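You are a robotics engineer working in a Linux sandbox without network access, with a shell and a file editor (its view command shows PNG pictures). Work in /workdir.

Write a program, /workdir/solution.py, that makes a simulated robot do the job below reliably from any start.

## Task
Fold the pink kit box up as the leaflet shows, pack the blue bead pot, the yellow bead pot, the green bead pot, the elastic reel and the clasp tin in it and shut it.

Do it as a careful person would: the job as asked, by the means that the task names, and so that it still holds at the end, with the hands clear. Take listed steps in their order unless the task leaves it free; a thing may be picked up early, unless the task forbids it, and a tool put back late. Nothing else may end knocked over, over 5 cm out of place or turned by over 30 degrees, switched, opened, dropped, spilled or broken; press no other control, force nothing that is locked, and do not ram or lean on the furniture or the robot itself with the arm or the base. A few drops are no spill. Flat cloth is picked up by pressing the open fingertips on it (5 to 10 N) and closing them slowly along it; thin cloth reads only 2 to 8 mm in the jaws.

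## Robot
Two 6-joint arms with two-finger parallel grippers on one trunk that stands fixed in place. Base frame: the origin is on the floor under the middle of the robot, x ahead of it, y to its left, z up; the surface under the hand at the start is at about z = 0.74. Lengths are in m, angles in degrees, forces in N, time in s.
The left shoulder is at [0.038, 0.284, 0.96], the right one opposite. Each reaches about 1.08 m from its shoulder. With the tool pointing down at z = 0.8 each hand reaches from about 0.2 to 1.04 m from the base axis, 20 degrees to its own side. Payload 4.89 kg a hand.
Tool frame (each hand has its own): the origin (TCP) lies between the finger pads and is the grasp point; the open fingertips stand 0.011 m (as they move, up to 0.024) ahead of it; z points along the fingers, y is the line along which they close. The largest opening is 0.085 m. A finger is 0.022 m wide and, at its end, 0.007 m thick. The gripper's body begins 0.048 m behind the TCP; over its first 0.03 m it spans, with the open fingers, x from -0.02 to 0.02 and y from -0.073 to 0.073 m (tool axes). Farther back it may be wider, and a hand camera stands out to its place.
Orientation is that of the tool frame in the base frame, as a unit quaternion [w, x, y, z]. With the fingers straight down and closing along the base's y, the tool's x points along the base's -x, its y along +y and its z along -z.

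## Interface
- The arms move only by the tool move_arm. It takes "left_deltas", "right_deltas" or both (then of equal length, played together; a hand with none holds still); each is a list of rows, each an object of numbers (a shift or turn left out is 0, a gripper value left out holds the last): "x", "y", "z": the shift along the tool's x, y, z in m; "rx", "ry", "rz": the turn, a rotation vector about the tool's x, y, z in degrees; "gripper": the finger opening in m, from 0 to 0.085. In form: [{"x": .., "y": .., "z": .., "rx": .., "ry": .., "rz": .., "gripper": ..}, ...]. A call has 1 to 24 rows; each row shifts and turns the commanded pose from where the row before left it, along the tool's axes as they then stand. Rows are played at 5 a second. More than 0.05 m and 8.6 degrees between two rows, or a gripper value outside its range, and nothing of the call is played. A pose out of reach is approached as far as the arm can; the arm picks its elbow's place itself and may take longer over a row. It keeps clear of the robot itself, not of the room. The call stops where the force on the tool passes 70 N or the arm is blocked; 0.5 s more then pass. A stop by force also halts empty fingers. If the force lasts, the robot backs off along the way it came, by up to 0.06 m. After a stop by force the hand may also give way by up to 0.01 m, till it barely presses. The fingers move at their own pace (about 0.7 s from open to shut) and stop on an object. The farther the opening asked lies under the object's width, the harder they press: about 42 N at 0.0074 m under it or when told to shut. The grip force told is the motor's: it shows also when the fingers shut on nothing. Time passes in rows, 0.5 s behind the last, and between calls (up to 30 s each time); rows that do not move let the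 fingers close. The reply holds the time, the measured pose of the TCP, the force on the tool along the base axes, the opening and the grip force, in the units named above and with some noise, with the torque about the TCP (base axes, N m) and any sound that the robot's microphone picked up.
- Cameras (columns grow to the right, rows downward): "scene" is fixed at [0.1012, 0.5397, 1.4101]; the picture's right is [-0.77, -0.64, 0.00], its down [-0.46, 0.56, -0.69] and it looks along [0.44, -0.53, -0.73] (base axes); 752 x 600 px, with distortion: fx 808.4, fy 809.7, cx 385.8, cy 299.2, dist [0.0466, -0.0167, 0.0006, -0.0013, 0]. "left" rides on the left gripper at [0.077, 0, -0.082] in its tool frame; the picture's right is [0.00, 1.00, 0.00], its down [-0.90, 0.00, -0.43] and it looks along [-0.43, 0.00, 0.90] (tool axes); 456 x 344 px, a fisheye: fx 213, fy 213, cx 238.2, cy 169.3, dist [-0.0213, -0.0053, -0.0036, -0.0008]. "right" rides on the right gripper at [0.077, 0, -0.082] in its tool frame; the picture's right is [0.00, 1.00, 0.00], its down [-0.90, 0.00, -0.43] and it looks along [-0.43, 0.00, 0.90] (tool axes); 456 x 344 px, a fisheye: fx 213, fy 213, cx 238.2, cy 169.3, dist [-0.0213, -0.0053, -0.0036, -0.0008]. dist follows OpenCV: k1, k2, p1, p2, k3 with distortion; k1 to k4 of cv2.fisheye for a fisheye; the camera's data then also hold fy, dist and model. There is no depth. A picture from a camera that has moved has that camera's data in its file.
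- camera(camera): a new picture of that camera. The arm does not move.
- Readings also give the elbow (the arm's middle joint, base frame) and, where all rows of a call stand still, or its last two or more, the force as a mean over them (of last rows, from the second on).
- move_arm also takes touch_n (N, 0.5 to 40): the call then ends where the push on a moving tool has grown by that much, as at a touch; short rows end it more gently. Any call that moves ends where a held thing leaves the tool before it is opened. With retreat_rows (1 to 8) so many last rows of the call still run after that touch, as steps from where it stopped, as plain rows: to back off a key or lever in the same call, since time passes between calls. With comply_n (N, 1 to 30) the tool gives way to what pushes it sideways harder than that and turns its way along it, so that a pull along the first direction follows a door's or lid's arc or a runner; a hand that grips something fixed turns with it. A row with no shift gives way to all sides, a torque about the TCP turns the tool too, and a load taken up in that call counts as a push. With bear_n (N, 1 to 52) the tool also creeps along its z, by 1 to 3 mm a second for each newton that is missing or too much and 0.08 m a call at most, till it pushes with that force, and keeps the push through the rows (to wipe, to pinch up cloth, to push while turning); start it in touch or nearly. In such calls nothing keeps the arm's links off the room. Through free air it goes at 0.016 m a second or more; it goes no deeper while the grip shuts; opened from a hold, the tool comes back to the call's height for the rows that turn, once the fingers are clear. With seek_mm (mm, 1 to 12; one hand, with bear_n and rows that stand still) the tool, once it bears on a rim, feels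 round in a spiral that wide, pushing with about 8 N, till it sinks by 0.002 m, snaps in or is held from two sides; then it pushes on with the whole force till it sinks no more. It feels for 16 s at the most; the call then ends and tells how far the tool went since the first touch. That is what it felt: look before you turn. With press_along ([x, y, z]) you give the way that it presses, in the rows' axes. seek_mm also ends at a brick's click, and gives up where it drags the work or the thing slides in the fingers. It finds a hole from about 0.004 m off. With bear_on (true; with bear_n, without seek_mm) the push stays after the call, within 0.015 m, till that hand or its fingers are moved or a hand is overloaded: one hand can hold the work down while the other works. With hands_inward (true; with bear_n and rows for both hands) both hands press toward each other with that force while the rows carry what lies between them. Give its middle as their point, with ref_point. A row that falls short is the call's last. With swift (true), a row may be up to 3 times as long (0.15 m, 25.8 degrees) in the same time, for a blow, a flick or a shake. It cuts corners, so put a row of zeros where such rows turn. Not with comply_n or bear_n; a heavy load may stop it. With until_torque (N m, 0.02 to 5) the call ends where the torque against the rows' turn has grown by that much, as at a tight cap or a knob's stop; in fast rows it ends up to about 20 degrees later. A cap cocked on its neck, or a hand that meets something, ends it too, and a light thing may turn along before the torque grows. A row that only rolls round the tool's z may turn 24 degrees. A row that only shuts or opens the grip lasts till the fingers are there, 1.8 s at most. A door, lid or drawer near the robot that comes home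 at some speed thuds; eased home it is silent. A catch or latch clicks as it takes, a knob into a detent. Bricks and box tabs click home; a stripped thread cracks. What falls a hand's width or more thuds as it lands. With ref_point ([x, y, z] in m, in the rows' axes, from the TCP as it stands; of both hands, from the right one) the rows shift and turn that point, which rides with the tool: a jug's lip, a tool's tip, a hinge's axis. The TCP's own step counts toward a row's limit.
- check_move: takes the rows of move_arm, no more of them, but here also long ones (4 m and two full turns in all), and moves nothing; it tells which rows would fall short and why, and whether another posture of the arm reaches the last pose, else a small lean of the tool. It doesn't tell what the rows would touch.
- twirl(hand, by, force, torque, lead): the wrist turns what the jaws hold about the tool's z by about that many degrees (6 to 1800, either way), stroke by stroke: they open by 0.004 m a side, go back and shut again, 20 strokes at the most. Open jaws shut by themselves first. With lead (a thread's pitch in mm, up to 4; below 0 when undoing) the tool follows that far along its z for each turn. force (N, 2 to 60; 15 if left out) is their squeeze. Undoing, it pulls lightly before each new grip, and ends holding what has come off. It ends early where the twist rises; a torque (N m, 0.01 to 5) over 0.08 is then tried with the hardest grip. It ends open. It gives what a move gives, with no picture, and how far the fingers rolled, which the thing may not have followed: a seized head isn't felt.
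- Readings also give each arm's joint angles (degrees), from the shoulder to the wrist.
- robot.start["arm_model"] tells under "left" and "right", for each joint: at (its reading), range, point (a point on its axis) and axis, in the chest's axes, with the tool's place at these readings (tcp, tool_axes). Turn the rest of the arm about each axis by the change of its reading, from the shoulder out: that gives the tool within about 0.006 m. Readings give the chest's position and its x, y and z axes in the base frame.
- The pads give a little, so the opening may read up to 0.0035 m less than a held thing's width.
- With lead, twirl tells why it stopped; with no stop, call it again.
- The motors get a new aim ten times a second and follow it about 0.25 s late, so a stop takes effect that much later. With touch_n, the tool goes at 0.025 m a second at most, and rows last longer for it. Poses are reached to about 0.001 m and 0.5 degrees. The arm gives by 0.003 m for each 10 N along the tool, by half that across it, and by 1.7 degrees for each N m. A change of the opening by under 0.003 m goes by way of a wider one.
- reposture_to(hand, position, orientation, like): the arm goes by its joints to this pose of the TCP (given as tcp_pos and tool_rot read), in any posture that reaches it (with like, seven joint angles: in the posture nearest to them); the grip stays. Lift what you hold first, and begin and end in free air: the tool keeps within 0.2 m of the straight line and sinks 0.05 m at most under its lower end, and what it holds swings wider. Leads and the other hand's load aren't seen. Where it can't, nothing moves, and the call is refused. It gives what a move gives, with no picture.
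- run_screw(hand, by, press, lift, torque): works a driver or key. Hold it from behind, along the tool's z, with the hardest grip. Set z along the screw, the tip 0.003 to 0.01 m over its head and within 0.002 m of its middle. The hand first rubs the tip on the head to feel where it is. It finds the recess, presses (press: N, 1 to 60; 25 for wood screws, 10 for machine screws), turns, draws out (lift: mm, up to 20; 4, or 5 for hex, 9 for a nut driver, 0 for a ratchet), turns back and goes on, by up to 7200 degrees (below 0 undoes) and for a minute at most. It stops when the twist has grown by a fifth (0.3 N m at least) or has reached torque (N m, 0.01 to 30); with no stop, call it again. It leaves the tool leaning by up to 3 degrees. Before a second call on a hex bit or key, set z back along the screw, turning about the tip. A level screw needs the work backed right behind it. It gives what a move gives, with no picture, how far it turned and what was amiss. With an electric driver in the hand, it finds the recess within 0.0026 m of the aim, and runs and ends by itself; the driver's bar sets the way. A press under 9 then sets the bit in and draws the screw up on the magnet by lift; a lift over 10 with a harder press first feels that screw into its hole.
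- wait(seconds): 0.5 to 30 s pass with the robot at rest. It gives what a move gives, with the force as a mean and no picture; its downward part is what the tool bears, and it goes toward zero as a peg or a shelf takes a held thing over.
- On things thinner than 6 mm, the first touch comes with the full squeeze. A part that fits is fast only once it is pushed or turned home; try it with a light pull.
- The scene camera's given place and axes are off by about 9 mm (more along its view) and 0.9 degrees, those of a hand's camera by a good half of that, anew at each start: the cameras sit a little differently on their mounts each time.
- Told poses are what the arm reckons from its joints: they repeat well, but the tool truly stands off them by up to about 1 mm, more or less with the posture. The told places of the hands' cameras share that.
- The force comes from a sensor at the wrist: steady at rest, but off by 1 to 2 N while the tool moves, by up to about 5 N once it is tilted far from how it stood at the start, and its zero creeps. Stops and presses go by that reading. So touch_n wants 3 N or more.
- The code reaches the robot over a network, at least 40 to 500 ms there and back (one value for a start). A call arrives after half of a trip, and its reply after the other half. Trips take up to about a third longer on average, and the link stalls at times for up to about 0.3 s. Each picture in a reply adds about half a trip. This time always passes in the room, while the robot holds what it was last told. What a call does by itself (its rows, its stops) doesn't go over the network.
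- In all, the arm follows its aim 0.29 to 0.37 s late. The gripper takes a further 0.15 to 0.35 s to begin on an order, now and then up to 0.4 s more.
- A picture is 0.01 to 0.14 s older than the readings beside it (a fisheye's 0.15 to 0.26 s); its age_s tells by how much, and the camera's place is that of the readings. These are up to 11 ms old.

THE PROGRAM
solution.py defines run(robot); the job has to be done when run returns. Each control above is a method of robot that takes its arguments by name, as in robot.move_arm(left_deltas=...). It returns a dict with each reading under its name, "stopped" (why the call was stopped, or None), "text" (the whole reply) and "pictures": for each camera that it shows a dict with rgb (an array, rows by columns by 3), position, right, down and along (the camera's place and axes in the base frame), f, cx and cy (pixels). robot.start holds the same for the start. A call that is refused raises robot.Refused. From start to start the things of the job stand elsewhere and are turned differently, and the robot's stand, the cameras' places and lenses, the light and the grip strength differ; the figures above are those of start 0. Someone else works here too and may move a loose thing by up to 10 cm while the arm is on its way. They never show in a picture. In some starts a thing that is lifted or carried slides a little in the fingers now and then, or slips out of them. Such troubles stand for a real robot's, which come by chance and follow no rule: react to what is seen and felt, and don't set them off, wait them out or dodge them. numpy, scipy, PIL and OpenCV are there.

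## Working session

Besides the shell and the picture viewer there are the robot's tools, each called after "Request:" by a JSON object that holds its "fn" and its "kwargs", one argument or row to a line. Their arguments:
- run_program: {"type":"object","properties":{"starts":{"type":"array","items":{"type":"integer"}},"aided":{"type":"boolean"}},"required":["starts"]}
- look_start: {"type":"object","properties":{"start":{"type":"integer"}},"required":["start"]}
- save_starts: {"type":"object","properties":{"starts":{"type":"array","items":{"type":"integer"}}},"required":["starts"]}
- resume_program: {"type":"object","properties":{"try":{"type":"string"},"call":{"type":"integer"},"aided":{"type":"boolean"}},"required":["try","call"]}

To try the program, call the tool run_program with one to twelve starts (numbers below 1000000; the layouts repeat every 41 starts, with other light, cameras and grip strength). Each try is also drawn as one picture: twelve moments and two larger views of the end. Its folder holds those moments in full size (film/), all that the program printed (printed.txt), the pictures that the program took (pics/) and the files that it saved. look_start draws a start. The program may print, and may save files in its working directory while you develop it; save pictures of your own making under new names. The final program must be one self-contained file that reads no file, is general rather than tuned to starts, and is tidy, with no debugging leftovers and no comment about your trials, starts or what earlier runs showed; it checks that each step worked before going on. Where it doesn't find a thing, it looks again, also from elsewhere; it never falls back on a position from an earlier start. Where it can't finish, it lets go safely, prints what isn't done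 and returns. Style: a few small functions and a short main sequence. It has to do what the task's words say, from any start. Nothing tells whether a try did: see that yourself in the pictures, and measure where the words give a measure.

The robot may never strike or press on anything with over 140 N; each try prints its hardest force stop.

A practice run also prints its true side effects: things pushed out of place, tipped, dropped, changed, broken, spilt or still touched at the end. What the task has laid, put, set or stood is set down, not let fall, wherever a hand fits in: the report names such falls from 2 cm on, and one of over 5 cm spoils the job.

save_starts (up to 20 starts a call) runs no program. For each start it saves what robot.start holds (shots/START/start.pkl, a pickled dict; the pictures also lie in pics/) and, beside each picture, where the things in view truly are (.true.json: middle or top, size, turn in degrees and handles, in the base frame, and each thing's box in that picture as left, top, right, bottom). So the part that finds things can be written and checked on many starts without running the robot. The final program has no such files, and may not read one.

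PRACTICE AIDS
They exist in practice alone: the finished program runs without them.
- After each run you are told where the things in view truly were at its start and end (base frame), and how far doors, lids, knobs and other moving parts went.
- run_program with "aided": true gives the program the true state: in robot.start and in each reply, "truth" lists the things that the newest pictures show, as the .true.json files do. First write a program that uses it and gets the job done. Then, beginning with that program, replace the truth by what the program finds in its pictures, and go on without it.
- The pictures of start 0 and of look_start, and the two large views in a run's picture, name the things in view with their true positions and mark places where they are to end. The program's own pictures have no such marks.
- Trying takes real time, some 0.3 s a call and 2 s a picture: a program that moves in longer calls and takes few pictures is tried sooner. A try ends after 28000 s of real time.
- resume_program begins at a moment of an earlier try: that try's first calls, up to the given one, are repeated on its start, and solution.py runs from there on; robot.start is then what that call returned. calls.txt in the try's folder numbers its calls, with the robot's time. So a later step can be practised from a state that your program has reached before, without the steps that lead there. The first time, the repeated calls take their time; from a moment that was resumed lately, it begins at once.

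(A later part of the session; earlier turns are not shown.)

```bash
cd /workdir && cat dev/src/e_steps.py
```

```text
# ---------------------------------------------------------------- getting ready

def look_round(cell, places, yaws):
    """Pictures from both hands, each over one of two places."""
    places, pictures = sorted(places, key=lambda place: -place[1]), []
    for yaw in yaws:
        cell.travel({hand: tool(place, yaw) for hand, place in zip(HANDS, places)}, dict.fromkeys(HANDS, 0))
        pictures += [cell.picture(hand) for hand in HANDS]
    return pictures


def find_box(cell, mounts=()):
    """Searches the table for the box from high up; gives the pictures that show it."""
    angles, yaws = {}, np.arange(0, 360, 3)
    if cell.box:
        angles, yaws = cell.box.angles, yaws[cell.box.pose[:2, 0] @ (cos(yaws), sin(yaws)) > cos(50)]
    rough = search_box(angles, yaws, [cell.picture(hand) for hand in HANDS])
    for ahead in (0.5, 0.35, 0.65):
        middle = carry(rough.pose, (-0.05, 0.03, 0.3)) if rough else np.array([ahead, 0, TABLE + 0.3])
        middle[:2] = middle[:2].clip((0.35, -0.15), (0.7, 0.15))
        pictures = look_round(cell, (middle + 0.2 * Y, middle - 0.2 * Y), (110, 250, 180))
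        rough = search_box(angles, yaws, pictures)
        box = rough and track_box(rough, pictures, cell.touched, mounts)
        if box:
            cell.box = box
            return pictures
    raise Trouble('the box is not to be seen')


def find_box_again(cell):
    try:
        cell.look(*HANDS, loose=cell.touched)
    except Trouble:
        cell.note_things(find_box(cell))


def survey(cell):
    """Finds the blank, calibrates the hand cameras on it and maps the table."""
    mounts = list(cell.mounts.values())
    pictures = find_box(cell, mounts)
    pictures += look_round(cell, carry(cell.box.pose, [(0, -0.1, 0.13), (0, 0.2, 0.13)]), (180,))
    box = track_box(cell.box, pictures, mounts=mounts)
    if not box:
        raise Trouble('the blank has moved')
    cell.box, cell.ground = box, Ground(box, pictures)
    cell.note_things(pictures)
    find_things(cell, THINGS)


def find_things(cell, names):
    """Looks from one place after another until these things have been seen."""
    for yaw, ahead in product((180, 120, 240), (0.55, 0.72, 0.38)):
        if not all(name in cell.things for name in names):
            cell.note_things(look_round(cell, [(ahead, y, TABLE + 0.26) for y in (0.2, -0.2)], [yaw]))


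def best_move(cell, borne, free, turns):
    """The (x, y, turn) of the box that best puts `borne` on the table and `free` in the clear."""
    box, ground = cell.box, cell.ground
    moves = np.array(list(product(np.arange(-12, 13) / 100, np.arange(-20, 13) / 100, turns)))

    def moved(points, share=1.0):
        (x, y, yaw), (u, v, _) = share * moves.T[..., None], np.transpose(points)
        x, y = x + u * cos(yaw) - v * sin(yaw), y + u * sin(yaw) + v * cos(yaw)
        return carry(box.pose, np.stack([x, y, 0 * x], axis=-1))[..., :2]

    def room(places):
        gaps = [norm(places - pose[:2, 3]) - 0.025 for pose in cell.things.values()]
        return np.min([ground.read(ground.room, places), places[..., 0] - 0.15, *gaps], axis=(0, 2))

    outline = np.vstack(list(Box(shift(), box.angles).outlines().values()))[::3]
    swept = np.min([room(moved(outline, share)) for share in (0.25, 0.5, 0.75, 1)], axis=0)
    effort = (2 + norm(moves * (20, 20, 0.08)) + crowding(swept + 0.005)) * moves.any(axis=1)
    places = moved(free)
    away = norm(abs(places) - ARM_ROOT[:2])
    reach = np.min([away - 0.28, 0.84 - away, places[..., 0] - 0.185], axis=(0, 2))
    inland = ground.read(ground.inland, moved(borne)).min(axis=1)
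    return moves[(crowding(np.array([inland, room(places), reach])).sum(axis=0) + effort).argmin()]


def make_room(cell, borne, free):
    """Slides the box to where the next folds can be made: by its front wall, or under a fingertip."""
    walled = cell.box.angles['inner wall'] > 45
    x, y, yaw = best_move(cell, borne, free, range(-20, 21, 5) if walled else [0])
    if not (x or y or yaw):
        return
    slide = [shift(x * share, y * share) @ turn(Z, yaw * share) for share in (0, 0, 0.25, 0.5, 0.75, 1, 1)]
    start = tool((0, -0.078, 0.028)) if walled else tool((0, 0.025, 0.005), 0, (0, -3))
    job = cell.begin([start, shift(z=0.05) @ slide[-1] @ start], IN_PLACE, gap=0.035 * walled, touched=FRONT)
    cell.look(job.hand)
    job.land(start)
    if walled:
        job.grip(0)
    job.move([pose @ shift(z=-0.006 * (not walled)) @ start for pose in slide], step=0.008)
    if walled:
        job.grip(0.035)
    cell.box.pose = cell.box.pose @ slide[-1]
    cell.lift(job.hand)
    cell.look(*HANDS)


# ---------------------------------------------------------------- folding

IN_PLACE = [(shift(), spin) for spin in HALF_TURNS]
FRONT = ('front wall', 'wall top', 'inner wall', 'left front ear', 'right front ear')
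COVER = ('back wall', 'lid', 'flap', 'left wing', 'right wing')
ON_FRONT_WALL = np.array([tool((0, -0.0828, 0.053), yaw, (3, -lean))
                          for yaw in range(-135, -44, 15) for lean in (10, 18, 26)])


def finger(x, z, lean=0):
    """A shut hand in a crease's frame, with the near edge of its tip at x and z.

    It is canted a little, so that the tip never drags flat over the table.
    """
    return tool((x, 0, z), 0, (lean, 3), at=(-0.011, 0, TIP))


def at_crease(name, offsets=(0,)):
    return [(PANELS[name].crease @ shift(y=y), spin) for y in offsets for spin in HALF_TURNS]


def measure(cell, guesses):
    """Looks at which angles these creases rest."""
    cell.box = cell.box.bent(guesses)
    cell.look(*HANDS, loose=list(guesses))
    return cell.box.angles


def confirm(cell, angles, slack=25, about=()):
    """Looks whether creases rest at these `angles`; others are only guessed to be `about` so."""
    seen = measure(cell, {**angles, **dict(about)})
    for name, angle in angles.items():
        if abs(seen[name] - angle) > slack:
            raise Trouble(f'the {name} rests at {seen[name]:.0f} degrees')
    cell.box = cell.box.bent(angles)


def pry_up(job, reach):
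    """Lifts a flat panel by its edge: once to loosen it, then till it stands.

    The fingertip first keeps just over the table, so as not to catch on the table's edge.
    """
    outside = finger(reach + 0.011, 0.003)
    stand = [finger((reach - 0.007) * cos(a), reach * (sin(a) - 0.23)) for a in range(15, 61, 5)]
    for bite, z in ((0.009, 0.001), (0.01, 0), (0.012, -0.001)):
        loosen = [finger(reach * cos(a) - bite, reach * sin(a) + z) for a in range(0, 37, 3)]
        job.move([finger(reach + 0.004, z), *loosen], step=0.003)
        job.move([finger(reach + 0.009, 0.4 * reach), outside, outside], step=0.008)
        if job.push([finger(reach + 0.002, 0.001)] + stand + [finger(-0.008, 0.72 * reach)], step=0.005) > 1.8:
            return
        job.move([finger(reach + 0.011, 0.8 * reach), outside, outside], step=0.008)
    raise Trouble('the card does not come up')


def fold_up(cell, name, overbend, dwell, rest):
    """Bends a side, a wing or the flap so far over that it springs back to `rest`."""
    crease, reach = PANELS[name].crease, PANELS[name].reach
    bend = [finger(0.73 * reach * cos(a) - 0.002, 0.73 * reach * sin(a)) for a in np.linspace(60, overbend, 9)]
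    job = cell.begin_held([finger(reach + 0.011, 0.003), bend[3], bend[-1]], at_crease(name, (0, -0.02, 0.02)),
                          cell.holds(carry(crease, grid([-0.11], (-0.03, 0, 0.03)))),
                          touched=[name], stages=[{name: 90}, {name: overbend}])
    if cell.box.angles[name] < 50:
        pry_up(job, reach)
    else:
        job.move([finger(reach, 0.6 * reach)] + bend[:4], step=0.008)
    job.move(bend[4:])
    if dwell:
        cell.arms.wait(dwell)
    job.move(bend[::-1] + [finger(0.8 * reach, 0.7 * reach)], step=0.01)
    cell.lift(*HANDS)
    confirm(cell, {name: rest}, about={ear: -17 for ear, panel in PANELS.items() if panel.parent == name})


def fold_ear(cell, side, end):
    """Sweeps an ear round into the box, then nudges its side upright again."""
    name, sx, sy = f'{side} {end} ear', SIDES[side], 1 if end == 'back' else -1

    def orbit(angle, radius=0.046, z=0.011):
        place = sx * (0.08 - radius * sin(angle)), sy * (0.078 + radius * cos(angle)), z
        lean = sx * np.interp(angle, (-38, -5, 20, 90), (0, 12, 12, 0)), sy * np.interp(angle, (-20, 45), (0, 10))
        return tool(place, 90, lean)

    def nudge(x, z=0.035):
        return tool((sx * x, sy * 0.055, z), 90, (0, sy * 6))

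    sweep = [orbit(a) for a in np.linspace(-20, 149, 16)]
    job = cell.begin_held([orbit(-38, 0.054), orbit(0), orbit(45), orbit(90), sweep[-1], nudge(0.087), nudge(0.112)],
                          [(shift(), turn(Z, spin)) for spin in range(0, 360, 30)],
                          cell.holds(grid((-0.025, 0, 0.025), [-sy * 0.035])), touched=[f'{side} side', name])
    job.move(sweep)
    job.move(sweep[:5:-1] + [orbit(45, z=HOVER)])
    if end == 'front':
        job.move([nudge(0.112, 0.075)] * 2 + [nudge(0.112)] * 2 + [nudge(0.1)] + [nudge(0.087)] * 6
                 + [nudge(0.095), nudge(0.11), nudge(0.11, HOVER)], step=0.03)
    confirm(cell, {f'{side} side': 86, name: 88})


def lift_front(cell):
    """Kinks the front strip's end up, gets a finger under it, stands it up and curls it over."""
    outside = finger(0.1155, 0.003)
    kink = [finger(0.05 + np.interp(a, (0, 12), (0.05, 0.0475)) * cos(a), 0.051 * sin(a) + 0.0005)
            for a in range(0, 46, 3)]
    stand = [finger((0.101 - 0.011 * sin(a)) * cos(a), (0.101 - 0.011 * sin(a)) * sin(a) + 0.001)
             for a in (*range(0, 30, 3), *range(30, 91, 6))]
    curl = [finger(-0.021 * sin(a), 0.052 + 0.019 * cos(a)) for a in range(0, 81, 10)]
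    curl += [finger(-0.055, 0.052), finger(-0.052, 0.03)]
    job = cell.begin_held([outside, stand[12], stand[-1], curl[-1]], at_crease('front wall'),
                          cell.holds([(0, 0.045, 0)]), touched=FRONT)
    job.move([finger(0.109, 0.0005), *kink], step=0.003)
    job.move([finger(0.112, 0.022), outside, outside], step=0.006)
    job.move(stand, step=0.012)
    job.move(curl, step=0.007)
    job.move([finger(-0.052, 0.06), finger(0.02, 0.11), finger(0.08, 0.12)], step=0.012)
    if measure(cell, {'front wall': 48, 'wall top': 48, 'inner wall': 20})['front wall'] < 20:
        raise Trouble('the front wall has not come up')


def roll_front(cell):
    """Rolls the inner wall over the front ears and clicks its tabs into the floor."""
    gap = 0.045

    def jaws(y, z, lean=0, side=-1):
        """An open hand across the front wall, with its outer or its inner fingertip at y and z."""
        return tool((0, y, z), 0, (0, lean), at=(0, -side * gap / 2, 0.0212))

    wall = [jaws(-0.185, 0.047, -12), jaws(-0.125, 0.033, -30), jaws(-0.11, 0.033, -30), jaws(-0.084, 0.043, -30)]
    over = [jaws(-0.084, 0.043, lean) for lean in range(-25, 1, 5)]
    seat = [jaws(y, z, 3, 1) for y, z in ((-.054, .005), (-.062, .005), *[(-.083, .012)] * 3, (-.083, .004))]
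    astride = jaws(-0.1, 0.018)
    job = cell.begin_held([*wall, over[-1], seat[0]], IN_PLACE, cell.holds([(0, 0.045, 0)]), 0.016,
                          gap=gap, touched=FRONT)
    job.move(wall, step=0.008)
    job.move(over)
    job.move([jaws(-0.086, 0.03), astride], step=0.004)
    for _ in range(3):
        job.move(seat, step=0.003)
        job.move([astride], step=0.006)
        if cell.arms.clicks >= 2:
            break
    cell.lift(job.hand)
    cell.box = cell.box.bent(dict(zip(FRONT, (89.5, 82, 97, 90, 90))))
    if cell.arms.clicks < 2:
        confirm(cell, {'front wall': 89.5}, slack=15)


def crease_back_wall(cell):
    """Lifts the cover by its flap, so that a finger fits under it afterwards."""
    def pinch(angle, z=0.018):
        pull, lean = 0.002 * min(angle / 10, 1), 14 + angle / 6
        return PANELS['back wall'].folded(angle) @ tool((0, 0.2846 + z * sin(lean) + pull, z * cos(lean)), 0, (0, lean))

    job = cell.begin_held([pinch(max(cell.box.angles['back wall'], 0)), pinch(48)], IN_PLACE, ON_FRONT_WALL, 0.007,
                          gap=0.04, touched=COVER)
    if not 0.0007 < job.grip(0) < 0.008:
        raise Trouble('the fingers missed the flap')
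    job.move([pinch(a) for a in (*np.linspace(max(cell.box.angles['back wall'], 3), 48, 11), *[48] * 12)])
    job.move([pinch(a) for a in range(45, 19, -5)])
    job.grip(0.04)
    job.move([pinch(20, 0.07), shift(z=0.03) @ pinch(20, 0.07)])
    if measure(cell, {'back wall': 14, 'lid': 0, 'flap': 72})['back wall'] < 6:
        raise Trouble('the back wall has fallen flat again')


def hook(angle):
    """A finger under the far end of the lid, with the cover raised by this angle."""
    return finger(0.18 * cos(angle), 0.18 * sin(angle), np.interp(angle, (15, 80), (32, 10)))


def swing_cover_up(cell, then=(), stages=()):
    """Hooks a finger under the lid and stands the back wall upright."""
    swing = [hook(a) for a in np.linspace(np.clip(cell.box.angles['back wall'] - 20, 5.5, 30), 90, 20)]
    job = cell.begin_held([shift(0.05) @ swing[0], swing[10], swing[-1], *then],
                          at_crease('back wall', (0, -0.03, 0.03)), ON_FRONT_WALL, 0.007,
                          touched=COVER, stages=stages)
    job.move(swing[:1], step=0.008)
    job.move(swing)
    return job


def raise_back_wall(cell):
    job = swing_cover_up(cell)
    cell.arms.wait(10)
    job.move([hook(a) for a in range(85, 29, -5)] + [shift(0.05) @ hook(30)])
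    confirm(cell, {'back wall': 37, 'lid': 0})


def shut(cell):
    """Lowers the lid, tucks its flap behind the front wall and presses it home."""
    def on_lid(angle):
        return finger(0.002 * sin(angle) - 0.11 * cos(angle), 0.051 + 0.11 * sin(angle) + 0.002 * cos(angle),
                      np.clip(angle, 0, 15))

    job = swing_cover_up(cell, [on_lid(43), on_lid(13)], [{'back wall': 90, 'lid': 47}])
    cell.box = cell.box.bent({'back wall': 45, 'lid': 15})      # where the cover would spring back to
    job.move([on_lid(a) for a in (85, 75, 65, 57, 50, 43)], step=0.012, touch_n=10)
    stand = shift(z=0.01) @ np.linalg.inv(cell.box.pose) @ cell.arms.aim[cell.holder]
    tucker, cell.holder = Job(cell, cell.holder, shift(), stand), None
    tucker.move([shift(0, -0.008, 0.004)] * 2 + [shift(y=-0.045)], step=0.017)
    job.move([on_lid(a) for a in (37, 32, 27, 21)], step=0.007, touch_n=10)
    tucker.move([shift(y=0.004)], step=0.005)
    if job.push([on_lid(12)], step=0.004) > 9:
        raise Trouble('the flap has caught on the front wall')
    cell.arms.move({tucker.hand: tucker.path([shift(y=-0.025), shift(0, -0.07, 0.06)])}, step=0.03)
    if job.push([on_lid(-1)], step=0.003) > 12:
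        raise Trouble('something keeps the lid from going down')
    cell.arms.wait(10)
    job.move([shift(z=0.025) @ on_lid(-1)], step=0.003)
    cell.lift(*HANDS, height=0.15)
    cell.box = cell.box.bent({'back wall': 88, 'flap': 87})
    if measure(cell, {'lid': 92})['lid'] < 80:
        raise Trouble('the lid has sprung open')


# ---------------------------------------------------------------- packing

def grasp(width, z=0.002):
    """The hand on a thing that stands at the origin."""
    return tool((0, 0, z), at=(0, 0, np.interp(width, (0.02, 0.04, 0.06), (0.0237, 0.0219, 0.0185))))


def lower(job, pose):
    """Lowers the hand till it bears on something; gives how far above the pose that is."""
    arms, (down,) = job.cell.arms, job.path([pose])
    job.move([shift(z=0.025) @ pose] * 3, step=0.03)
    arms.settle([job.hand])
    arms.move({job.hand: [down]}, step=0.003, touch_n=4)
    return (arms.pose(job.hand) - down)[2, 3]


def free_places(cell, depth):
    """Where the next thing may go: the middle, else beside it, before or behind it, or anywhere."""
    middle = shift(0, 0.004, CARD)
    choices = [[middle @ turn(Z, yaw) for yaw in (0, 45, 90, 135)]]
    choices += [[middle @ turn(Z, yaw) @ shift(0.025 + depth / 2) for yaw in pair]
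                for pair in ((0, 180), (90, 270))]
    choices += [[shift(*step) @ place for step in grid(*[np.arange(-2, 3) * 0.021] * 2)
                 for place in choices[0]]]
    for places in choices:
        for pose in cell.packed.values():
            places = [place for place in places if norm((place - pose)[:2, 3]) > 0.022 + depth / 2]
        if places:
            return [place @ half for place in places for half in HALF_TURNS]
    raise Trouble('no place in the box is free')


def reach_for(cell, name, places):
    """Brings an open hand over the thing, in a grasp that suits one of the `places`."""
    width = THINGS[name][0]
    yaws = range(0, 360, 180 if name == 'clasp tin' else 20)
    tilts = [shift(z=-0.011 * abs(sin(tilt))) @ turn(Y, tilt, 0.022 * Z) for tilt in (0, -20, 20, -38, 38)]
    placings = [cell.paths([grasp(width)], product(places, [tilt])) for tilt in tilts]
    obstacles = cell.obstacles([name])
    later = {hand: [cell.rate(hand, paths, width, obstacles)[0].min() for paths in placings] * len(yaws)
             for hand in HANDS}
    planned = None
    for _ in range(4):
        find_things(cell, [name])
        if name not in cell.things:
            raise Trouble(f'the {name} is not to be seen')
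        before, planned = planned, cell.things.pop(name)
        frame = np.linalg.inv(cell.box.pose) @ planned
        ways = [(frame @ turn(Z, yaw), tilt) for yaw in yaws for tilt in tilts]
        job = cell.begin([grasp(width)], ways, gap=width + 0.022, hands=later)
        seen = cell.note_things([cell.picture(job.hand)]).get(name, before)
        if seen is not None and norm((seen - planned)[:3, 3]) < 0.012:
            break
    else:
        raise Trouble(f'the {name} is not where it seemed to be')
    twist = np.degrees(np.arctan(planned[:3, 1] @ seen[:3, 0] / (planned[:3, 0] @ seen[:3, 0] + 1e-9)))
    job.frame = np.linalg.inv(cell.box.pose) @ shift(*(seen - planned)[:3, 3]) @ cell.box.pose @ job.frame
    job.frame = job.frame @ turn(Z, twist * (name == 'clasp tin'))
    cell.things.pop(name, None)
    return job


def draw_out(cell, frame):
    """Draws a thing that the jaws cannot get round into the open; gives its new frame."""
    moves, shares = grid(*[np.arange(-5, 6) / 100] * 2), np.array([[0.25], [0.5], [0.75], [1]])
    places = carry(cell.box.pose @ frame, shares[..., None] * moves)[..., :2]
    room = np.minimum(cKDTree(cell.obstacles().data[:, :2]).query(places)[0],
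                      cell.ground.read(cell.ground.inland, places))
    move = shift(*moves[(room + 0.05 * (1 - shares)).min(axis=0).argmax()])
    tops = pressing([Z * (THING_HEIGHT - 0.003)], (10, 20, 30))
    job = cell.begin([shift(), move], [(frame, top) for top in tops])
    press = shift(z=lower(job, shift()) - 0.0015)
    job.move([press] * 2 + [move @ press] * 3, step=0.005)
    return frame @ move


def take(job, name):
    """Grips the thing round its side, or by its faces if it lies on edge; gives the opening."""
    job.land(grasp(THINGS[name][0]))
    for width in (THINGS[name][0], THING_HEIGHT):
        held = job.grip(width - 0.012)
        if abs(held + 0.001 - width) < 0.005:
            return held
    raise Trouble(f'the fingers missed the {name}')


def bring(cell, name, fetch, places):
    """Carries the thing to one of the places and gives that; failing that, takes it back."""
    def slipped():
        return cell.arms.opening(hand) < held - 0.006

    hand, width, held = fetch.hand, THINGS[name][0], take(fetch, name)
    back = lifted(cell.arms.aim[hand])
    try:
        ways = [(place, fetch.spin) for place in places]
        job = cell.begin([grasp(width)], ways, gap=cell.arms.gap[hand], hands={hand: 0})
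        cell.look(hand)
        if lower(job, grasp(width, 0)) > THING_HEIGHT - 0.002 or slipped():
            raise Trouble(f'the {name} does not come down where it should')
    except Trouble:
        if slipped():
            raise Trouble(f'the {name} has slipped out') from None
        cell.lift(hand)
        cell.travel({hand: back})
        lower(fetch, grasp(width, 0))
        raise
    job.grip(held + 0.008)
    cell.lift(hand)
    picture = cell.picture(hand)
    top = carry(cell.box.pose @ job.frame, grid(*[(-0.008, 0, 0.008)] * 2) + Z * THING_HEIGHT)
    if sample(picture.pink, picture.pixels(top)[None]).mean() > 0.7:
        raise Trouble(f'the {name} is not in its place')
    return job.frame


def pack(cell, name):
    """Puts the thing in the box; one that has fallen in among the others stays there."""
    width, depth = THINGS[name]
    places = free_places(cell, depth)
    fetch = reach_for(cell, name, places)
    if len(cell.failed) > 3 or cell.fits(fetch, grasp(width)):
        place = bring(cell, name, fetch, places)
    else:
        place = draw_out(cell, fetch.frame)
    if abs(place[:2, 3]).max() > 0.07:
        cell.things[name] = cell.box.pose @ place
        raise Trouble(f'the {name} first had to be drawn into the open')
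    cell.things.pop(name, None)
    cell.packed[name] = place


# ---------------------------------------------------------------- the job

def steps():
    """The job in order, as (what it achieves, the room it needs, function, arguments)."""
    floor = [*grid((-0.05, 0.05), (-0.05, 0.06)), (0, -0.09, 0), (0, 0.13, 0)]
    yield 'blank found', None, survey, ()
    room = floor, [*grid((-0.155, 0.155), [0]), *grid((-0.135, 0.135), (-0.14, 0.14))]
    for side in SIDES:
        yield f'{side} side up', room, fold_up, (f'{side} side', 152, 15, 88)
    for end, side in product(('back', 'front'), SIDES):
        yield f'{side} {end} ear in', room, fold_ear, (side, end)
    yield 'front wall up', (floor, grid((-0.02, 0.02), (-0.21, -0.24))), lift_front, ()
    yield 'inner wall rolled over', None, roll_front, ()
    room = [*floor, *grid((-0.04, 0.04), [0.2])], grid((-0.145, 0.145), [0.22])
    for side in SIDES:
        yield f'{side} wing in', room, fold_up, (f'{side} wing', 150, 15, 90)
    room = [*floor, (0, 0.18, 0)], grid([0], (-0.12, 0.36, 0.465))
    yield 'flap in', room, fold_up, ('flap', 141, 0, 74)
    yield 'back wall creased', None, crease_back_wall, ()
    yield 'back wall up', room, raise_back_wall, ()
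    for name in THINGS:
        yield f'{name} packed', None, pack, (name,)
    yield 'lid shut', (floor, grid([0], (-0.12, 0.33))), shut, ()


def let_go(cell):
    """Opens any hand that grips something and lifts both hands clear."""
    arms = cell.arms
    for hand in HANDS:
        if arms.opening(hand) > arms.gap[hand] + 0.0007:
            arms.move({hand: [arms.aim[hand]]}, gaps={hand: np.clip(arms.opening(hand) + 0.012, 0.045, 0.085)})
    cell.lift(*HANDS, height=0.22)


def park(cell):
    cell.lift(*HANDS)
    cell.travel({hand: parked(hand) for hand in HANDS})


def attempt(cell, goal, room, step, arguments):
    """Does a step, taking a fresh look and trying again where it goes wrong."""
    cell.failed = []
    for tries in range(6):
        try:
            if tries and cell.ground:
                find_box_again(cell)
            if room:
                make_room(cell, *room)
            step(cell, *arguments)
            return True
        except (Trouble, cell.arms.robot.Refused) as trouble:
            print(f'{goal}: {trouble}')
            cell.failed.append(cell.job)
            let_go(cell)
    return False


def run(robot):
    cell = Cell(robot)
    to_do = list(steps())
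    while to_do and attempt(cell, *to_do[0]):
        del to_do[0]
    attempt(cell, 'hands clear', None, park, ())
    print('Not done: ' + ', '.join(goal for goal, *_ in to_do) if to_do else 'The box is packed and shut.')
```

```bash
cd /workdir && cat dev/src/c_arm.py dev/src/d_cell.py; cat /tmp/ed.py; cat dev/mk.py
```

```text
# ---------------------------------------------------------------- the arms

ARM_ROOT = np.array([0.06, 0.42, 0.96])


def arm_axes(hand, wrist, along):
    """For wrist centres and tool directions: the arm's root, its plane and its wrist axis."""
    side = HANDS[hand]
    root = ARM_ROOT * (1, side, 1)
    away = (wrist - root)[..., :2]
    pan = np.arctan2(away[..., 1], away[..., 0]) + side * np.arcsin(0.134 / norm(away).clip(0.14))
    ahead = np.stack([np.cos(pan), np.sin(pan), 0 * pan], axis=-1)
    outward = side * np.cross(Z, ahead)
    return root, ahead, outward, side * unit(np.cross(along, outward))


def wrist_of(poses):
    return poses[..., :3, 3] - 0.242 * poses[..., :3, 2]


def roll_of(hand, poses):
    """The angle of the last joint."""
    x, along = poses[..., :3, 0], poses[..., :3, 2]
    zero = -arm_axes(hand, wrist_of(poses), along)[3]
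    return np.degrees(np.arctan2((np.cross(zero, x) * along).sum(-1), (zero * x).sum(-1)))


def between(hand, start, end, shares):
    """Poses on the way from start to end, with the last joint staying in its range."""
    shares = np.asarray(shares)[:, None]
    poses = start + shares[..., None] * (end - start)
    along = poses[:, :3, 2] = unit(poses[:, :3, 2])
    zero = -arm_axes(hand, wrist_of(poses), along)[3]
    roll = (1 - shares) * roll_of(hand, start) + shares * roll_of(hand, end)
    poses[:, :3, 0] = cos(roll) * zero + sin(roll) * np.cross(along, zero)
    poses[:, :3, 1] = np.cross(along, poses[:, :3, 0])
    return poses


def rows_between(hand, start, ends):
    """How many rows the way to each end takes at travelling speed."""
    tilt = np.degrees(norm(ends[..., :3, 2] - start[:3, 2]))
    roll = roll_of(hand, ends) - roll_of(hand, start)
    return np.hypot(norm(ends[..., :3, 3] - start[:3, 3]) / 0.04, np.hypot(tilt, roll) / 7.5)


def hand_balls(gap):
    """The hand as balls (x, y, z, radius) in the tool frame."""
    balls = [(0, side * y, height, radius) for side in (-1, 1) for y, height, radius in (
        (gap / 2 + .001, .01, .01), (gap / 2 + .001, .028, .01), (.45 * gap + .016, .058, .017),
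        (.2 * gap + .045, .082, .017), (.1 * gap + .04, .105, .018))]
    balls += [(0, 0, .085, .02), (0, 0, .125, .038), (0, 0, .165, .04), (0, 0, .215, .042),
              (.077, 0, .105, .021), (.055, 0, .13, .016), (-.045, 0, .14, .022)]
    return np.array(balls) * (1, 1, -1, 1) + (0, 0, TIP, 0)


def arm_balls(hand, poses, gap):
    """Hand and arm as balls for each pose: centres, radii, and the reach to spare."""
    wrist = wrist_of(poses)
    root, ahead, outward, axis = arm_axes(hand, wrist, poses[..., :3, 2])
    bend = wrist - 0.1 * axis
    far, high = ((bend - root) * ahead).sum(-1), (bend - root)[..., 2]
    span = np.hypot(far, high)
    rise = np.arctan2(high, far) + np.arccos(((.425 ** 2 + span ** 2 - .392 ** 2) / (.85 * span)).clip(-1, 1))
    elbow = root + 0.425 * (np.cos(rise)[..., None] * ahead + np.sin(rise)[..., None] * Z)
    joints = [wrist, bend, bend + .127 * outward, elbow, elbow - .138 * outward, root - .138 * outward]
    own = hand_balls(gap)
    centres = [poses[..., :3, :3] @ ball[:3] + poses[..., :3, 3] for ball in own]
    radii = list(own[:, 3])
    for a, b, count, radius in zip(joints, joints[1:], (2, 3, 7, 2, 5), (.064, .064, .06, .07, .06)):
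        centres += [a + (b - a) * k / count for k in range(count)]
        radii += [radius] * count
    from_trunk = poses[..., 0, 3] - 0.06 * (poses[..., 0, 2] + abs(poses[..., 0, 1])) - 0.185
    spare = np.min([(168 - abs(roll_of(hand, poses))) / 600, 0.8 - span, span - 0.16, far - 0.06, from_trunk], axis=0)
    return np.stack(centres, axis=-2), np.array(radii), spare


def parked(hand):
    return tool((0.4, 0.42 * HANDS[hand], TABLE + 0.3), 180)


class Arms:
    """Moves the hands through poses in the base frame and keeps their readings."""

    def __init__(self, robot):
        self.robot, self.reading = robot, dict(robot.start)
        self.aim = {hand: self.pose(hand) for hand in HANDS}
        self.gap = dict.fromkeys(HANDS, 0.085)
        self.tare = dict.fromkeys(HANDS, 0.0)
        self.clicks = 0

    def pose(self, hand):
        pose = shift(*self.reading[f'{hand}_tcp_pos'])
        pose[:3, :3] = Rotation.from_quat(np.roll(self.reading[f'{hand}_tool_rot'], -1)).as_matrix()
        return pose

    def force(self, hand):
        return np.array(self.reading.get(f'{hand}_mean force') or self.reading[f'{hand}_wrist_force'])

    def load(self, hand):
        return norm(self.force(hand) - self.tare[hand])

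    def opening(self, hand):
        return self.reading[f'{hand}_finger_gap']

    def miss(self, hands):
        return max(norm((self.pose(hand) - self.aim[hand])[:3, 3]) for hand in hands)

    def rows(self, paths, step):
        """Cuts paths of equally many poses into rows of at most `step` metres."""
        rows, now = {hand: [] for hand in paths}, dict(self.aim)
        for poses in zip(*paths.values()):
            moves = [np.linalg.inv(now[hand]) @ pose for hand, pose in zip(paths, poses)]
            spins = [Rotation.from_matrix(move[:3, :3]).as_rotvec(degrees=True) for move in moves]
            count = 1 + int(max(max(norm(move[:3, 3]) for move in moves) / step, norm(spins).max() / 8.5))
            for hand, move, spin in zip(paths, moves, spins):
                for k in range(count):
                    values = *(move[:3, 3] @ turn(spin, k / count)[:3, :3]), *spin
                    rows[hand].append({key: float(value) / count for key, value
                                       in zip(('x', 'y', 'z', 'rx', 'ry', 'rz'), values)})
            now.update(zip(paths, poses))
        return rows

    def move(self, paths, step=0.049, gaps=(), **options):
        """Plays the paths together; gives False where the hands did not get to their ends."""
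        rows = self.rows(paths, step)
        for hand, gap in dict(gaps).items():
            rows[hand][0]['gripper'] = self.gap[hand] = float(gap)
        short = False
        for first in range(0, len(next(iter(rows.values()))), 24):
            chunk = {f'{hand}_deltas': own[first:first + 24] for hand, own in rows.items()}
            self.reading = self.robot.move_arm(**chunk, **options)
            self.clicks += self.reading['text'].count('click')
            short = short or 'out of reach' in self.reading['text']
            if self.reading['stopped']:
                self.aim_here(HANDS)
                return False
        self.aim.update({hand: path[-1] for hand, path in paths.items()})
        return not short or self.aim_here(paths) < 0.015

    def aim_here(self, hands):
        """Takes the hands' places for their aims; gives how far off those were."""
        miss = self.miss(hands)
        self.aim.update({hand: self.pose(hand) for hand in hands})
        return miss

    def follow(self, paths, **options):
        if not self.move(paths, **options):
            raise Trouble(self.reading['stopped'] or 'the arm does not reach that far')

    def settle(self, hands):
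        """Zeroes the force of hands that rest in free air, and any drift of their aim."""
        if self.miss(hands) > 0.003:
            self.wait(1)
            self.aim_here(hands)
        self.tare.update({hand: self.force(hand) for hand in hands})

    def land(self, poses):
        """Takes hands straight down to their poses, feeling their way over the last of it."""
        self.follow({hand: [shift(z=0.022) @ pose] * 3 for hand, pose in poses.items()}, step=0.03)
        self.settle(poses)
        self.follow({hand: [pose] for hand, pose in poses.items()}, step=0.005, touch_n=15)

    def wait(self, seconds):
        self.reading = self.robot.wait(seconds=seconds)


# ---------------------------------------------------------------- planning

TRUNK = np.array([(x, y / 50, z) for y in range(-25, 26) for x, z in ((.15, .76), (.15, .8), (.11, .8))])
HALF_TURNS = [turn(Z, 0), turn(Z, 180)]


def crowding(clearance):
    """The cost of passing something this closely."""
    return 20 * np.exp(-np.maximum(clearance, -0.05) / 0.007)


def pressing(points, leans=(20, 30, 40)):
    """All the ways for a shut hand to stand on one of the points."""
    poses = []
    for lean in [(0, 0)] + [(k * cos(to), k * sin(to)) for k in leans for to in range(0, 360, 30)]:
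        for yaw in range(0, 360, 30):
            up = tool((0, 0, 0), yaw, lean)[2, :2].round(2)
            poses.append(tool((0, 0, 0), yaw, lean, at=(*(-np.sign(up) * (0.011, 0.006)), TIP)))
    return np.concatenate([shift(*point) @ poses for point in points])


class Job:
    """A hand at work in a frame that rides on the box."""

    def __init__(self, cell, hand, frame, spin):
        self.cell, self.hand, self.frame, self.spin = cell, hand, frame, spin

    def path(self, poses):
        return [self.cell.box.pose @ self.frame @ pose @ self.spin for pose in poses]

    def move(self, poses, **options):
        self.cell.arms.follow({self.hand: self.path(poses)}, **options)

    def push(self, poses, **options):
        """Moves, stands still and gives the force that the hand then meets."""
        self.move(poses + poses[-1:] * 3, **options)
        return self.cell.arms.load(self.hand)

    def land(self, pose):
        self.cell.arms.land({self.hand: self.path([pose])[0]})

    def grip(self, gap):
        arms = self.cell.arms
        arms.move({self.hand: [arms.aim[self.hand]]}, gaps={self.hand: gap})
        return arms.opening(self.hand)


class Cell:
    """The robot and what it knows of the box, the things and the table."""

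    def __init__(self, robot):
        self.arms = Arms(robot)
        self.mounts = {hand: np.zeros(6) for hand in HANDS}
        self.box = self.ground = self.holder = self.job = None
        self.things, self.packed, self.touched, self.failed = {}, {}, (), []

    def picture(self, hand):
        arms = self.arms
        picture = Picture(arms.robot.camera(camera=hand)['pictures'][hand], self.mounts[hand])
        fingers = hand_balls(arms.opening(hand))[:10]
        picture.blot_out(carry(arms.pose(hand), fingers[:, :3]), fingers[:, 3])
        return picture

    def note_things(self, pictures):
        """Keeps the best view of each thing."""
        finds = [find for picture in pictures
                 for find in spot_things(picture, self.box, self.packed.values()).items()]
        seen = {}
        for name, (pose, _) in sorted(finds, key=lambda find: find[1][1]):
            if name not in (*seen, *self.packed) and self.may_stand(name, pose[:3, 3]):
                seen[name] = self.things[name] = pose
        return seen

    def may_stand(self, name, place):
        """Whether the place is on the table and not taken by something else."""
        ground = self.ground
        if ground and ground.read(np.minimum(ground.room, ground.inland), [[place]]) < 0:
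            return False
        return all(norm(pose[:3, 3] - place) > 0.02 for own, pose in self.things.items() if own != name)

    def look(self, *hands, loose=()):
        """Brings the box and the things up to date."""
        pictures = [self.picture(hand) for hand in hands]
        box = track_box(self.box, pictures, loose)
        if not box:
            raise Trouble('the box does not look as it should')
        if len(hands) > 1 or abs(box.outlines()['floor'] - self.box.outlines()['floor']).max() > 0.015:
            self.box = box      # one camera alone tells only a clear move from noise
        self.note_things(pictures)

    def holds(self, points):
        """The ways to press on those of the box's points that the table bears."""
        inland = self.ground.read(self.ground.inland, carry(self.box.pose, points)[None])[0]
        return pressing(np.asarray(points)[inland >= min(0.015, inland.max())] + Z * CARD)

    def obstacles(self, without=(), stages=()):
        """All that a hand must not touch, with the box as it is and as it will be."""
        points = [TRUNK] + ([self.ground.clutter] if self.ground else [])
        if self.box:
            points += [self.box.bent(angles).raised(without) for angles in ({}, *stages)]
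        rim = [(0.022 * cos(a), 0.022 * sin(a), THING_HEIGHT) for a in range(0, 360, 30)]
        points += [carry(pose, rim) for name, pose in self.things.items() if name not in without]
        points += [carry(self.box.pose @ pose, rim) for pose in self.packed.values()]
        return cKDTree(np.vstack(points))

    def paths(self, keys, ways):
        """For each way: the key poses, with the way down to them and up again."""
        paths = [Job(self, None, *way).path(keys) for way in ways]
        return np.array([[lifted(path[0]), *path, lifted(path[-1])] for path in paths])

    def rate(self, hand, paths, gap, obstacles):
        """The cost of each of the paths for this hand, with its balls."""
        centres, radii, spare = arm_balls(hand, paths, gap)
        clearance = obstacles.query(centres, distance_upper_bound=0.12)[0] - radii
        cost = crowding(clearance).max(axis=1).sum(axis=-1) / 2 + crowding(1.5 * spare.min(axis=1))
        cost += 4 * (1 + paths[:, 0, 2, 2])
        return cost + rows_between(hand, self.arms.aim[hand], paths[:, 0]) / 15, centres, radii

    def fits(self, job, pose):
        """Whether there is room for the hand, as open as it is, at this pose."""
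        centres, radii, _ = arm_balls(job.hand, np.array(job.path([pose])), self.arms.gap[job.hand])
        return (self.obstacles().query(centres)[0] - radii).min() > -0.002

    def stands(self, hand, holds, stages):
        """Where the other hand might be meanwhile: the best poses with costs and balls."""
        aim = self.arms.aim[hand]
        if holds is None:
            poses = between(hand, lifted(aim), parked(hand), np.linspace(0, 1, 7))
        else:
            poses = np.array([aim] * (hand == self.holder) + list(self.box.pose @ holds))
        cost, centres, radii = self.rate(hand, poses[:, None], 0, self.obstacles((), stages))
        cost[0] -= 3 * (hand == self.holder)
        best = np.argsort(cost)[:500]
        return poses[best], cost[best], centres[best, 0], radii

    def choose(self, keys, ways, holds, gap, touched, stages, hands):
        """The hand and the way that do the key poses best, and the other hand's pose."""
        paths, obstacles, options = self.paths(keys, ways), self.obstacles(touched), []
        for hand, later_cost in hands.items():
            cost, centres, radii = self.rate(hand, paths, gap, obstacles)
            cost += later_cost
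            poses, extra, others, their_radii = self.stands(other(hand), holds, stages)
            for index in np.argsort(cost)[:6]:
                apart = cdist(others.reshape(-1, 3), centres[index].reshape(-1, 3)) - np.tile(radii, len(keys) + 2)
                apart = (apart.min(axis=1).reshape(len(poses), -1) - their_radii).min(axis=1)
                total = cost[index] + extra + crowding(apart - 0.04 * (holds is None))
                total += 8 * sum(job.hand == hand and np.allclose((job.frame, job.spin), ways[index], atol=0.01)
                                 for job in self.failed if job)
                options.append((total.min(), hand, ways[index], poses[total.argmin()]))
        total, *best = min(options, key=lambda option: option[0])
        if total > 200:
            raise Trouble('there is no room for the hands')
        return best

    def route_cost(self, paths, obstacles, gaps):
        """How much closer to anything the hands come on the way than at its ends."""
        balls = {hand: arm_balls(hand, np.array(paths.get(hand, [self.arms.aim[hand]])), gaps[hand])
                 for hand in HANDS}
        (left, radii, _), (right, _, _) = balls.values()
        clearances = [(norm(left[:, :, None] - right[:, None]) - radii - radii[:, None]).min(axis=(1, 2))]
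        clearances += [(obstacles.query(balls[hand][0], distance_upper_bound=0.12)[0] - radii).min(axis=1)
                       for hand in paths]
        clearances += [balls[hand][2] + 0.02 for hand in paths]
        costs = crowding(np.array(np.broadcast_arrays(*clearances)) - 0.01)
        return (costs.max(axis=1) - costs[:, [0, -1]].max(axis=1)).sum()

    def travel(self, goals, gaps=()):
        """Takes hands through free air to their goals, by a detour if need be."""
        aim, obstacles = self.arms.aim, self.obstacles()
        stops = {hand: {'a': aim[hand], 'A': lifted(aim[hand], 0.26), 'P': parked(hand),
                        'G': lifted(goal, 0.26), 'g': goal} for hand, goal in goals.items()}
        routes = []
        for codes in product(('aggg', 'aagg', 'aaag', 'aAGg', 'aPPg', 'aPGg', 'aAPg'), repeat=len(goals)):
            paths = {hand: [aim[hand]] for hand in goals}
            for leg in range(3):
                ends = {hand: (stops[hand][code[leg]], stops[hand][code[leg + 1]])
                        for hand, code in zip(goals, codes)}
                count = int(max(rows_between(hand, *ends[hand]) for hand in goals) + 0.999)
                for hand in goals:
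                    paths[hand].extend(between(hand, *ends[hand], np.linspace(0, 1, count + 1)[1:]))
            risk = self.route_cost(paths, obstacles, {**self.arms.gap, **dict(gaps)})
            routes.append((risk + len(paths[hand]) / 10, paths))
            if risk < 0.5 and len(routes) == 1:
                break
        paths = min(routes, key=lambda route: route[0])[1]
        self.arms.follow({hand: path[1:] + [goals[hand]] * 2 for hand, path in paths.items()}, gaps=gaps)

    def lift(self, *hands, height=HOVER):
        """Takes hands straight up to where they pass over the walls."""
        aim, holder = self.arms.aim, self.holder
        if holder in hands:
            self.holder = None
            if carry(aim[holder], Z * TIP)[2] > TABLE + 0.03:     # do not scrape over a wall's edge
                self.arms.move({holder: [aim[holder] @ shift(z=-0.016)]})
        paths = {hand: [lifted(aim[hand], height)] for hand in hands
                 if lifted(aim[hand], height)[2, 3] > aim[hand][2, 3] + 0.002}
        if paths:
            self.arms.move(paths, step=0.03)

    def begin(self, keys, ways, holds=None, gap=0.0, touched=(), stages=(), hands=None):
        """Brings a hand over the first key pose, the other over a hold or out of the way.

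        A way is a frame on the box with a spin of the tool.  `touched` names what
        the working hand may touch, and `stages` the folds that the box will go through.
        `hands` gives those that may work, each with what its ways will cost later on.
        """
        if self.holder and not self.still_holds(holds):
            self.lift(*HANDS)
        hand, way, stand = self.choose(keys, ways, holds, gap, touched, stages, hands or dict.fromkeys(HANDS, 0))
        job, helper = Job(self, hand, *way), other(hand)
        self.job, self.touched = job, touched
        goals, gaps = {hand: lifted(job.path(keys)[0]), helper: lifted(stand)}, {hand: gap, helper: 0}
        if np.allclose(stand, self.arms.aim[helper]):
            del goals[helper]
        self.lift(*goals)
        self.travel(goals, {hand: gaps[hand] for hand in goals if gaps[hand] != self.arms.gap[hand]})
        return job

    def begin_held(self, keys, ways, holds, press=0.013, **options):
        """Sets a hand down at the first key pose, with the other pressing on one of the holds."""
        job = self.begin(keys, ways, holds, **options)
        self.look(*HANDS)
        if self.holder:
            job.land(keys[0])
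            return job
        helper, holds = other(job.hand), self.box.pose @ holds
        hold = holds[abs(holds - self.arms.aim[helper])[:, :2].sum(axis=(1, 2)).argmin()]
        self.arms.land({job.hand: job.path(keys)[0], helper: shift(z=0.004) @ hold})
        self.holder = helper
        self.arms.follow({helper: [shift(z=-press) @ hold] * 3}, step=0.004)
        if self.arms.load(helper) < 1200 * press:
            raise Trouble('the holding hand does not bear on the card')
        return job

    def still_holds(self, holds):
        """Whether the holding hand stands about where one of the holds is."""
        if holds is None:
            return False
        tips = (self.box.pose @ holds @ shift(z=TIP))[:, :3, 3]
        return norm(tips - carry(self.arms.aim[self.holder], Z * TIP)).min() < 0.02


def other(hand):
    return 'right' if hand == 'left' else 'left'


def lifted(pose, height=HOVER):
    """The pose, raised until the fingertips are at least this far over the table."""
    return shift(z=max(0.0, TABLE + height - carry(pose, Z * TIP)[2])) @ pose


import re
def sub(path, old, new, count=1):
    s=open(path).read(); assert s.count(old)>=1, (path, old[:60]); assert count!=1 or s.count(old)==1,(path,old[:60],s.count(old))
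    open(path,'w').write(s.replace(old,new))
def block(path, start, end, new):
    s=open(path).read(); i=s.index(start); j=s.index(end,i+1) if end else len(s)
    open(path,'w').write(s[:i]+new+s[j:])
A,B,C,D,E=['/workdir/dev/src/%s.py'%n for n in ('a_geo','b_see','c_arm','d_cell','e_steps')]
"""mk.py [until=GOAL] [from=GOAL run=NNN] [final=1] [X=python]"""
import sys,glob,base64,pickle,zlib,os
a=dict(x.split('=',1) for x in sys.argv[1:])
src='\n\n'.join(open(f).read().strip('\n')+'\n' for f in sorted(glob.glob('/workdir/dev/src/*.py')))
if not a.get('final'):
    src=src.replace("        if total > ","        COST[0] = total\n        if total > ")
    state='';call=0
    if 'from' in a:
        R=glob.glob('/workdir/runs/%s'%a['run'])[0]
        raw=open('%s/state_%s.pk'%(R,a['from'].replace(' ','_')),'rb').read();state=base64.b64encode(raw).decode()
        call=pickle.loads(zlib.decompress(raw))['call'];print('resume',os.path.basename(R),'call',call)
    src+='\nUNTIL=%r;SKIP=[%r];CALL0=%d;STATE=%r\n'%(a.get('until'),a.get('from'),call,state)+open('/workdir/dev/dbg.py').read()
    if 'X' in a: src+='\n'+(open(a['X']).read() if os.path.exists(a['X']) else a['X'])+'\n'
open(a.get('out','/workdir/solution.py'),'w').write(src);compile(src,'s','exec')
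```

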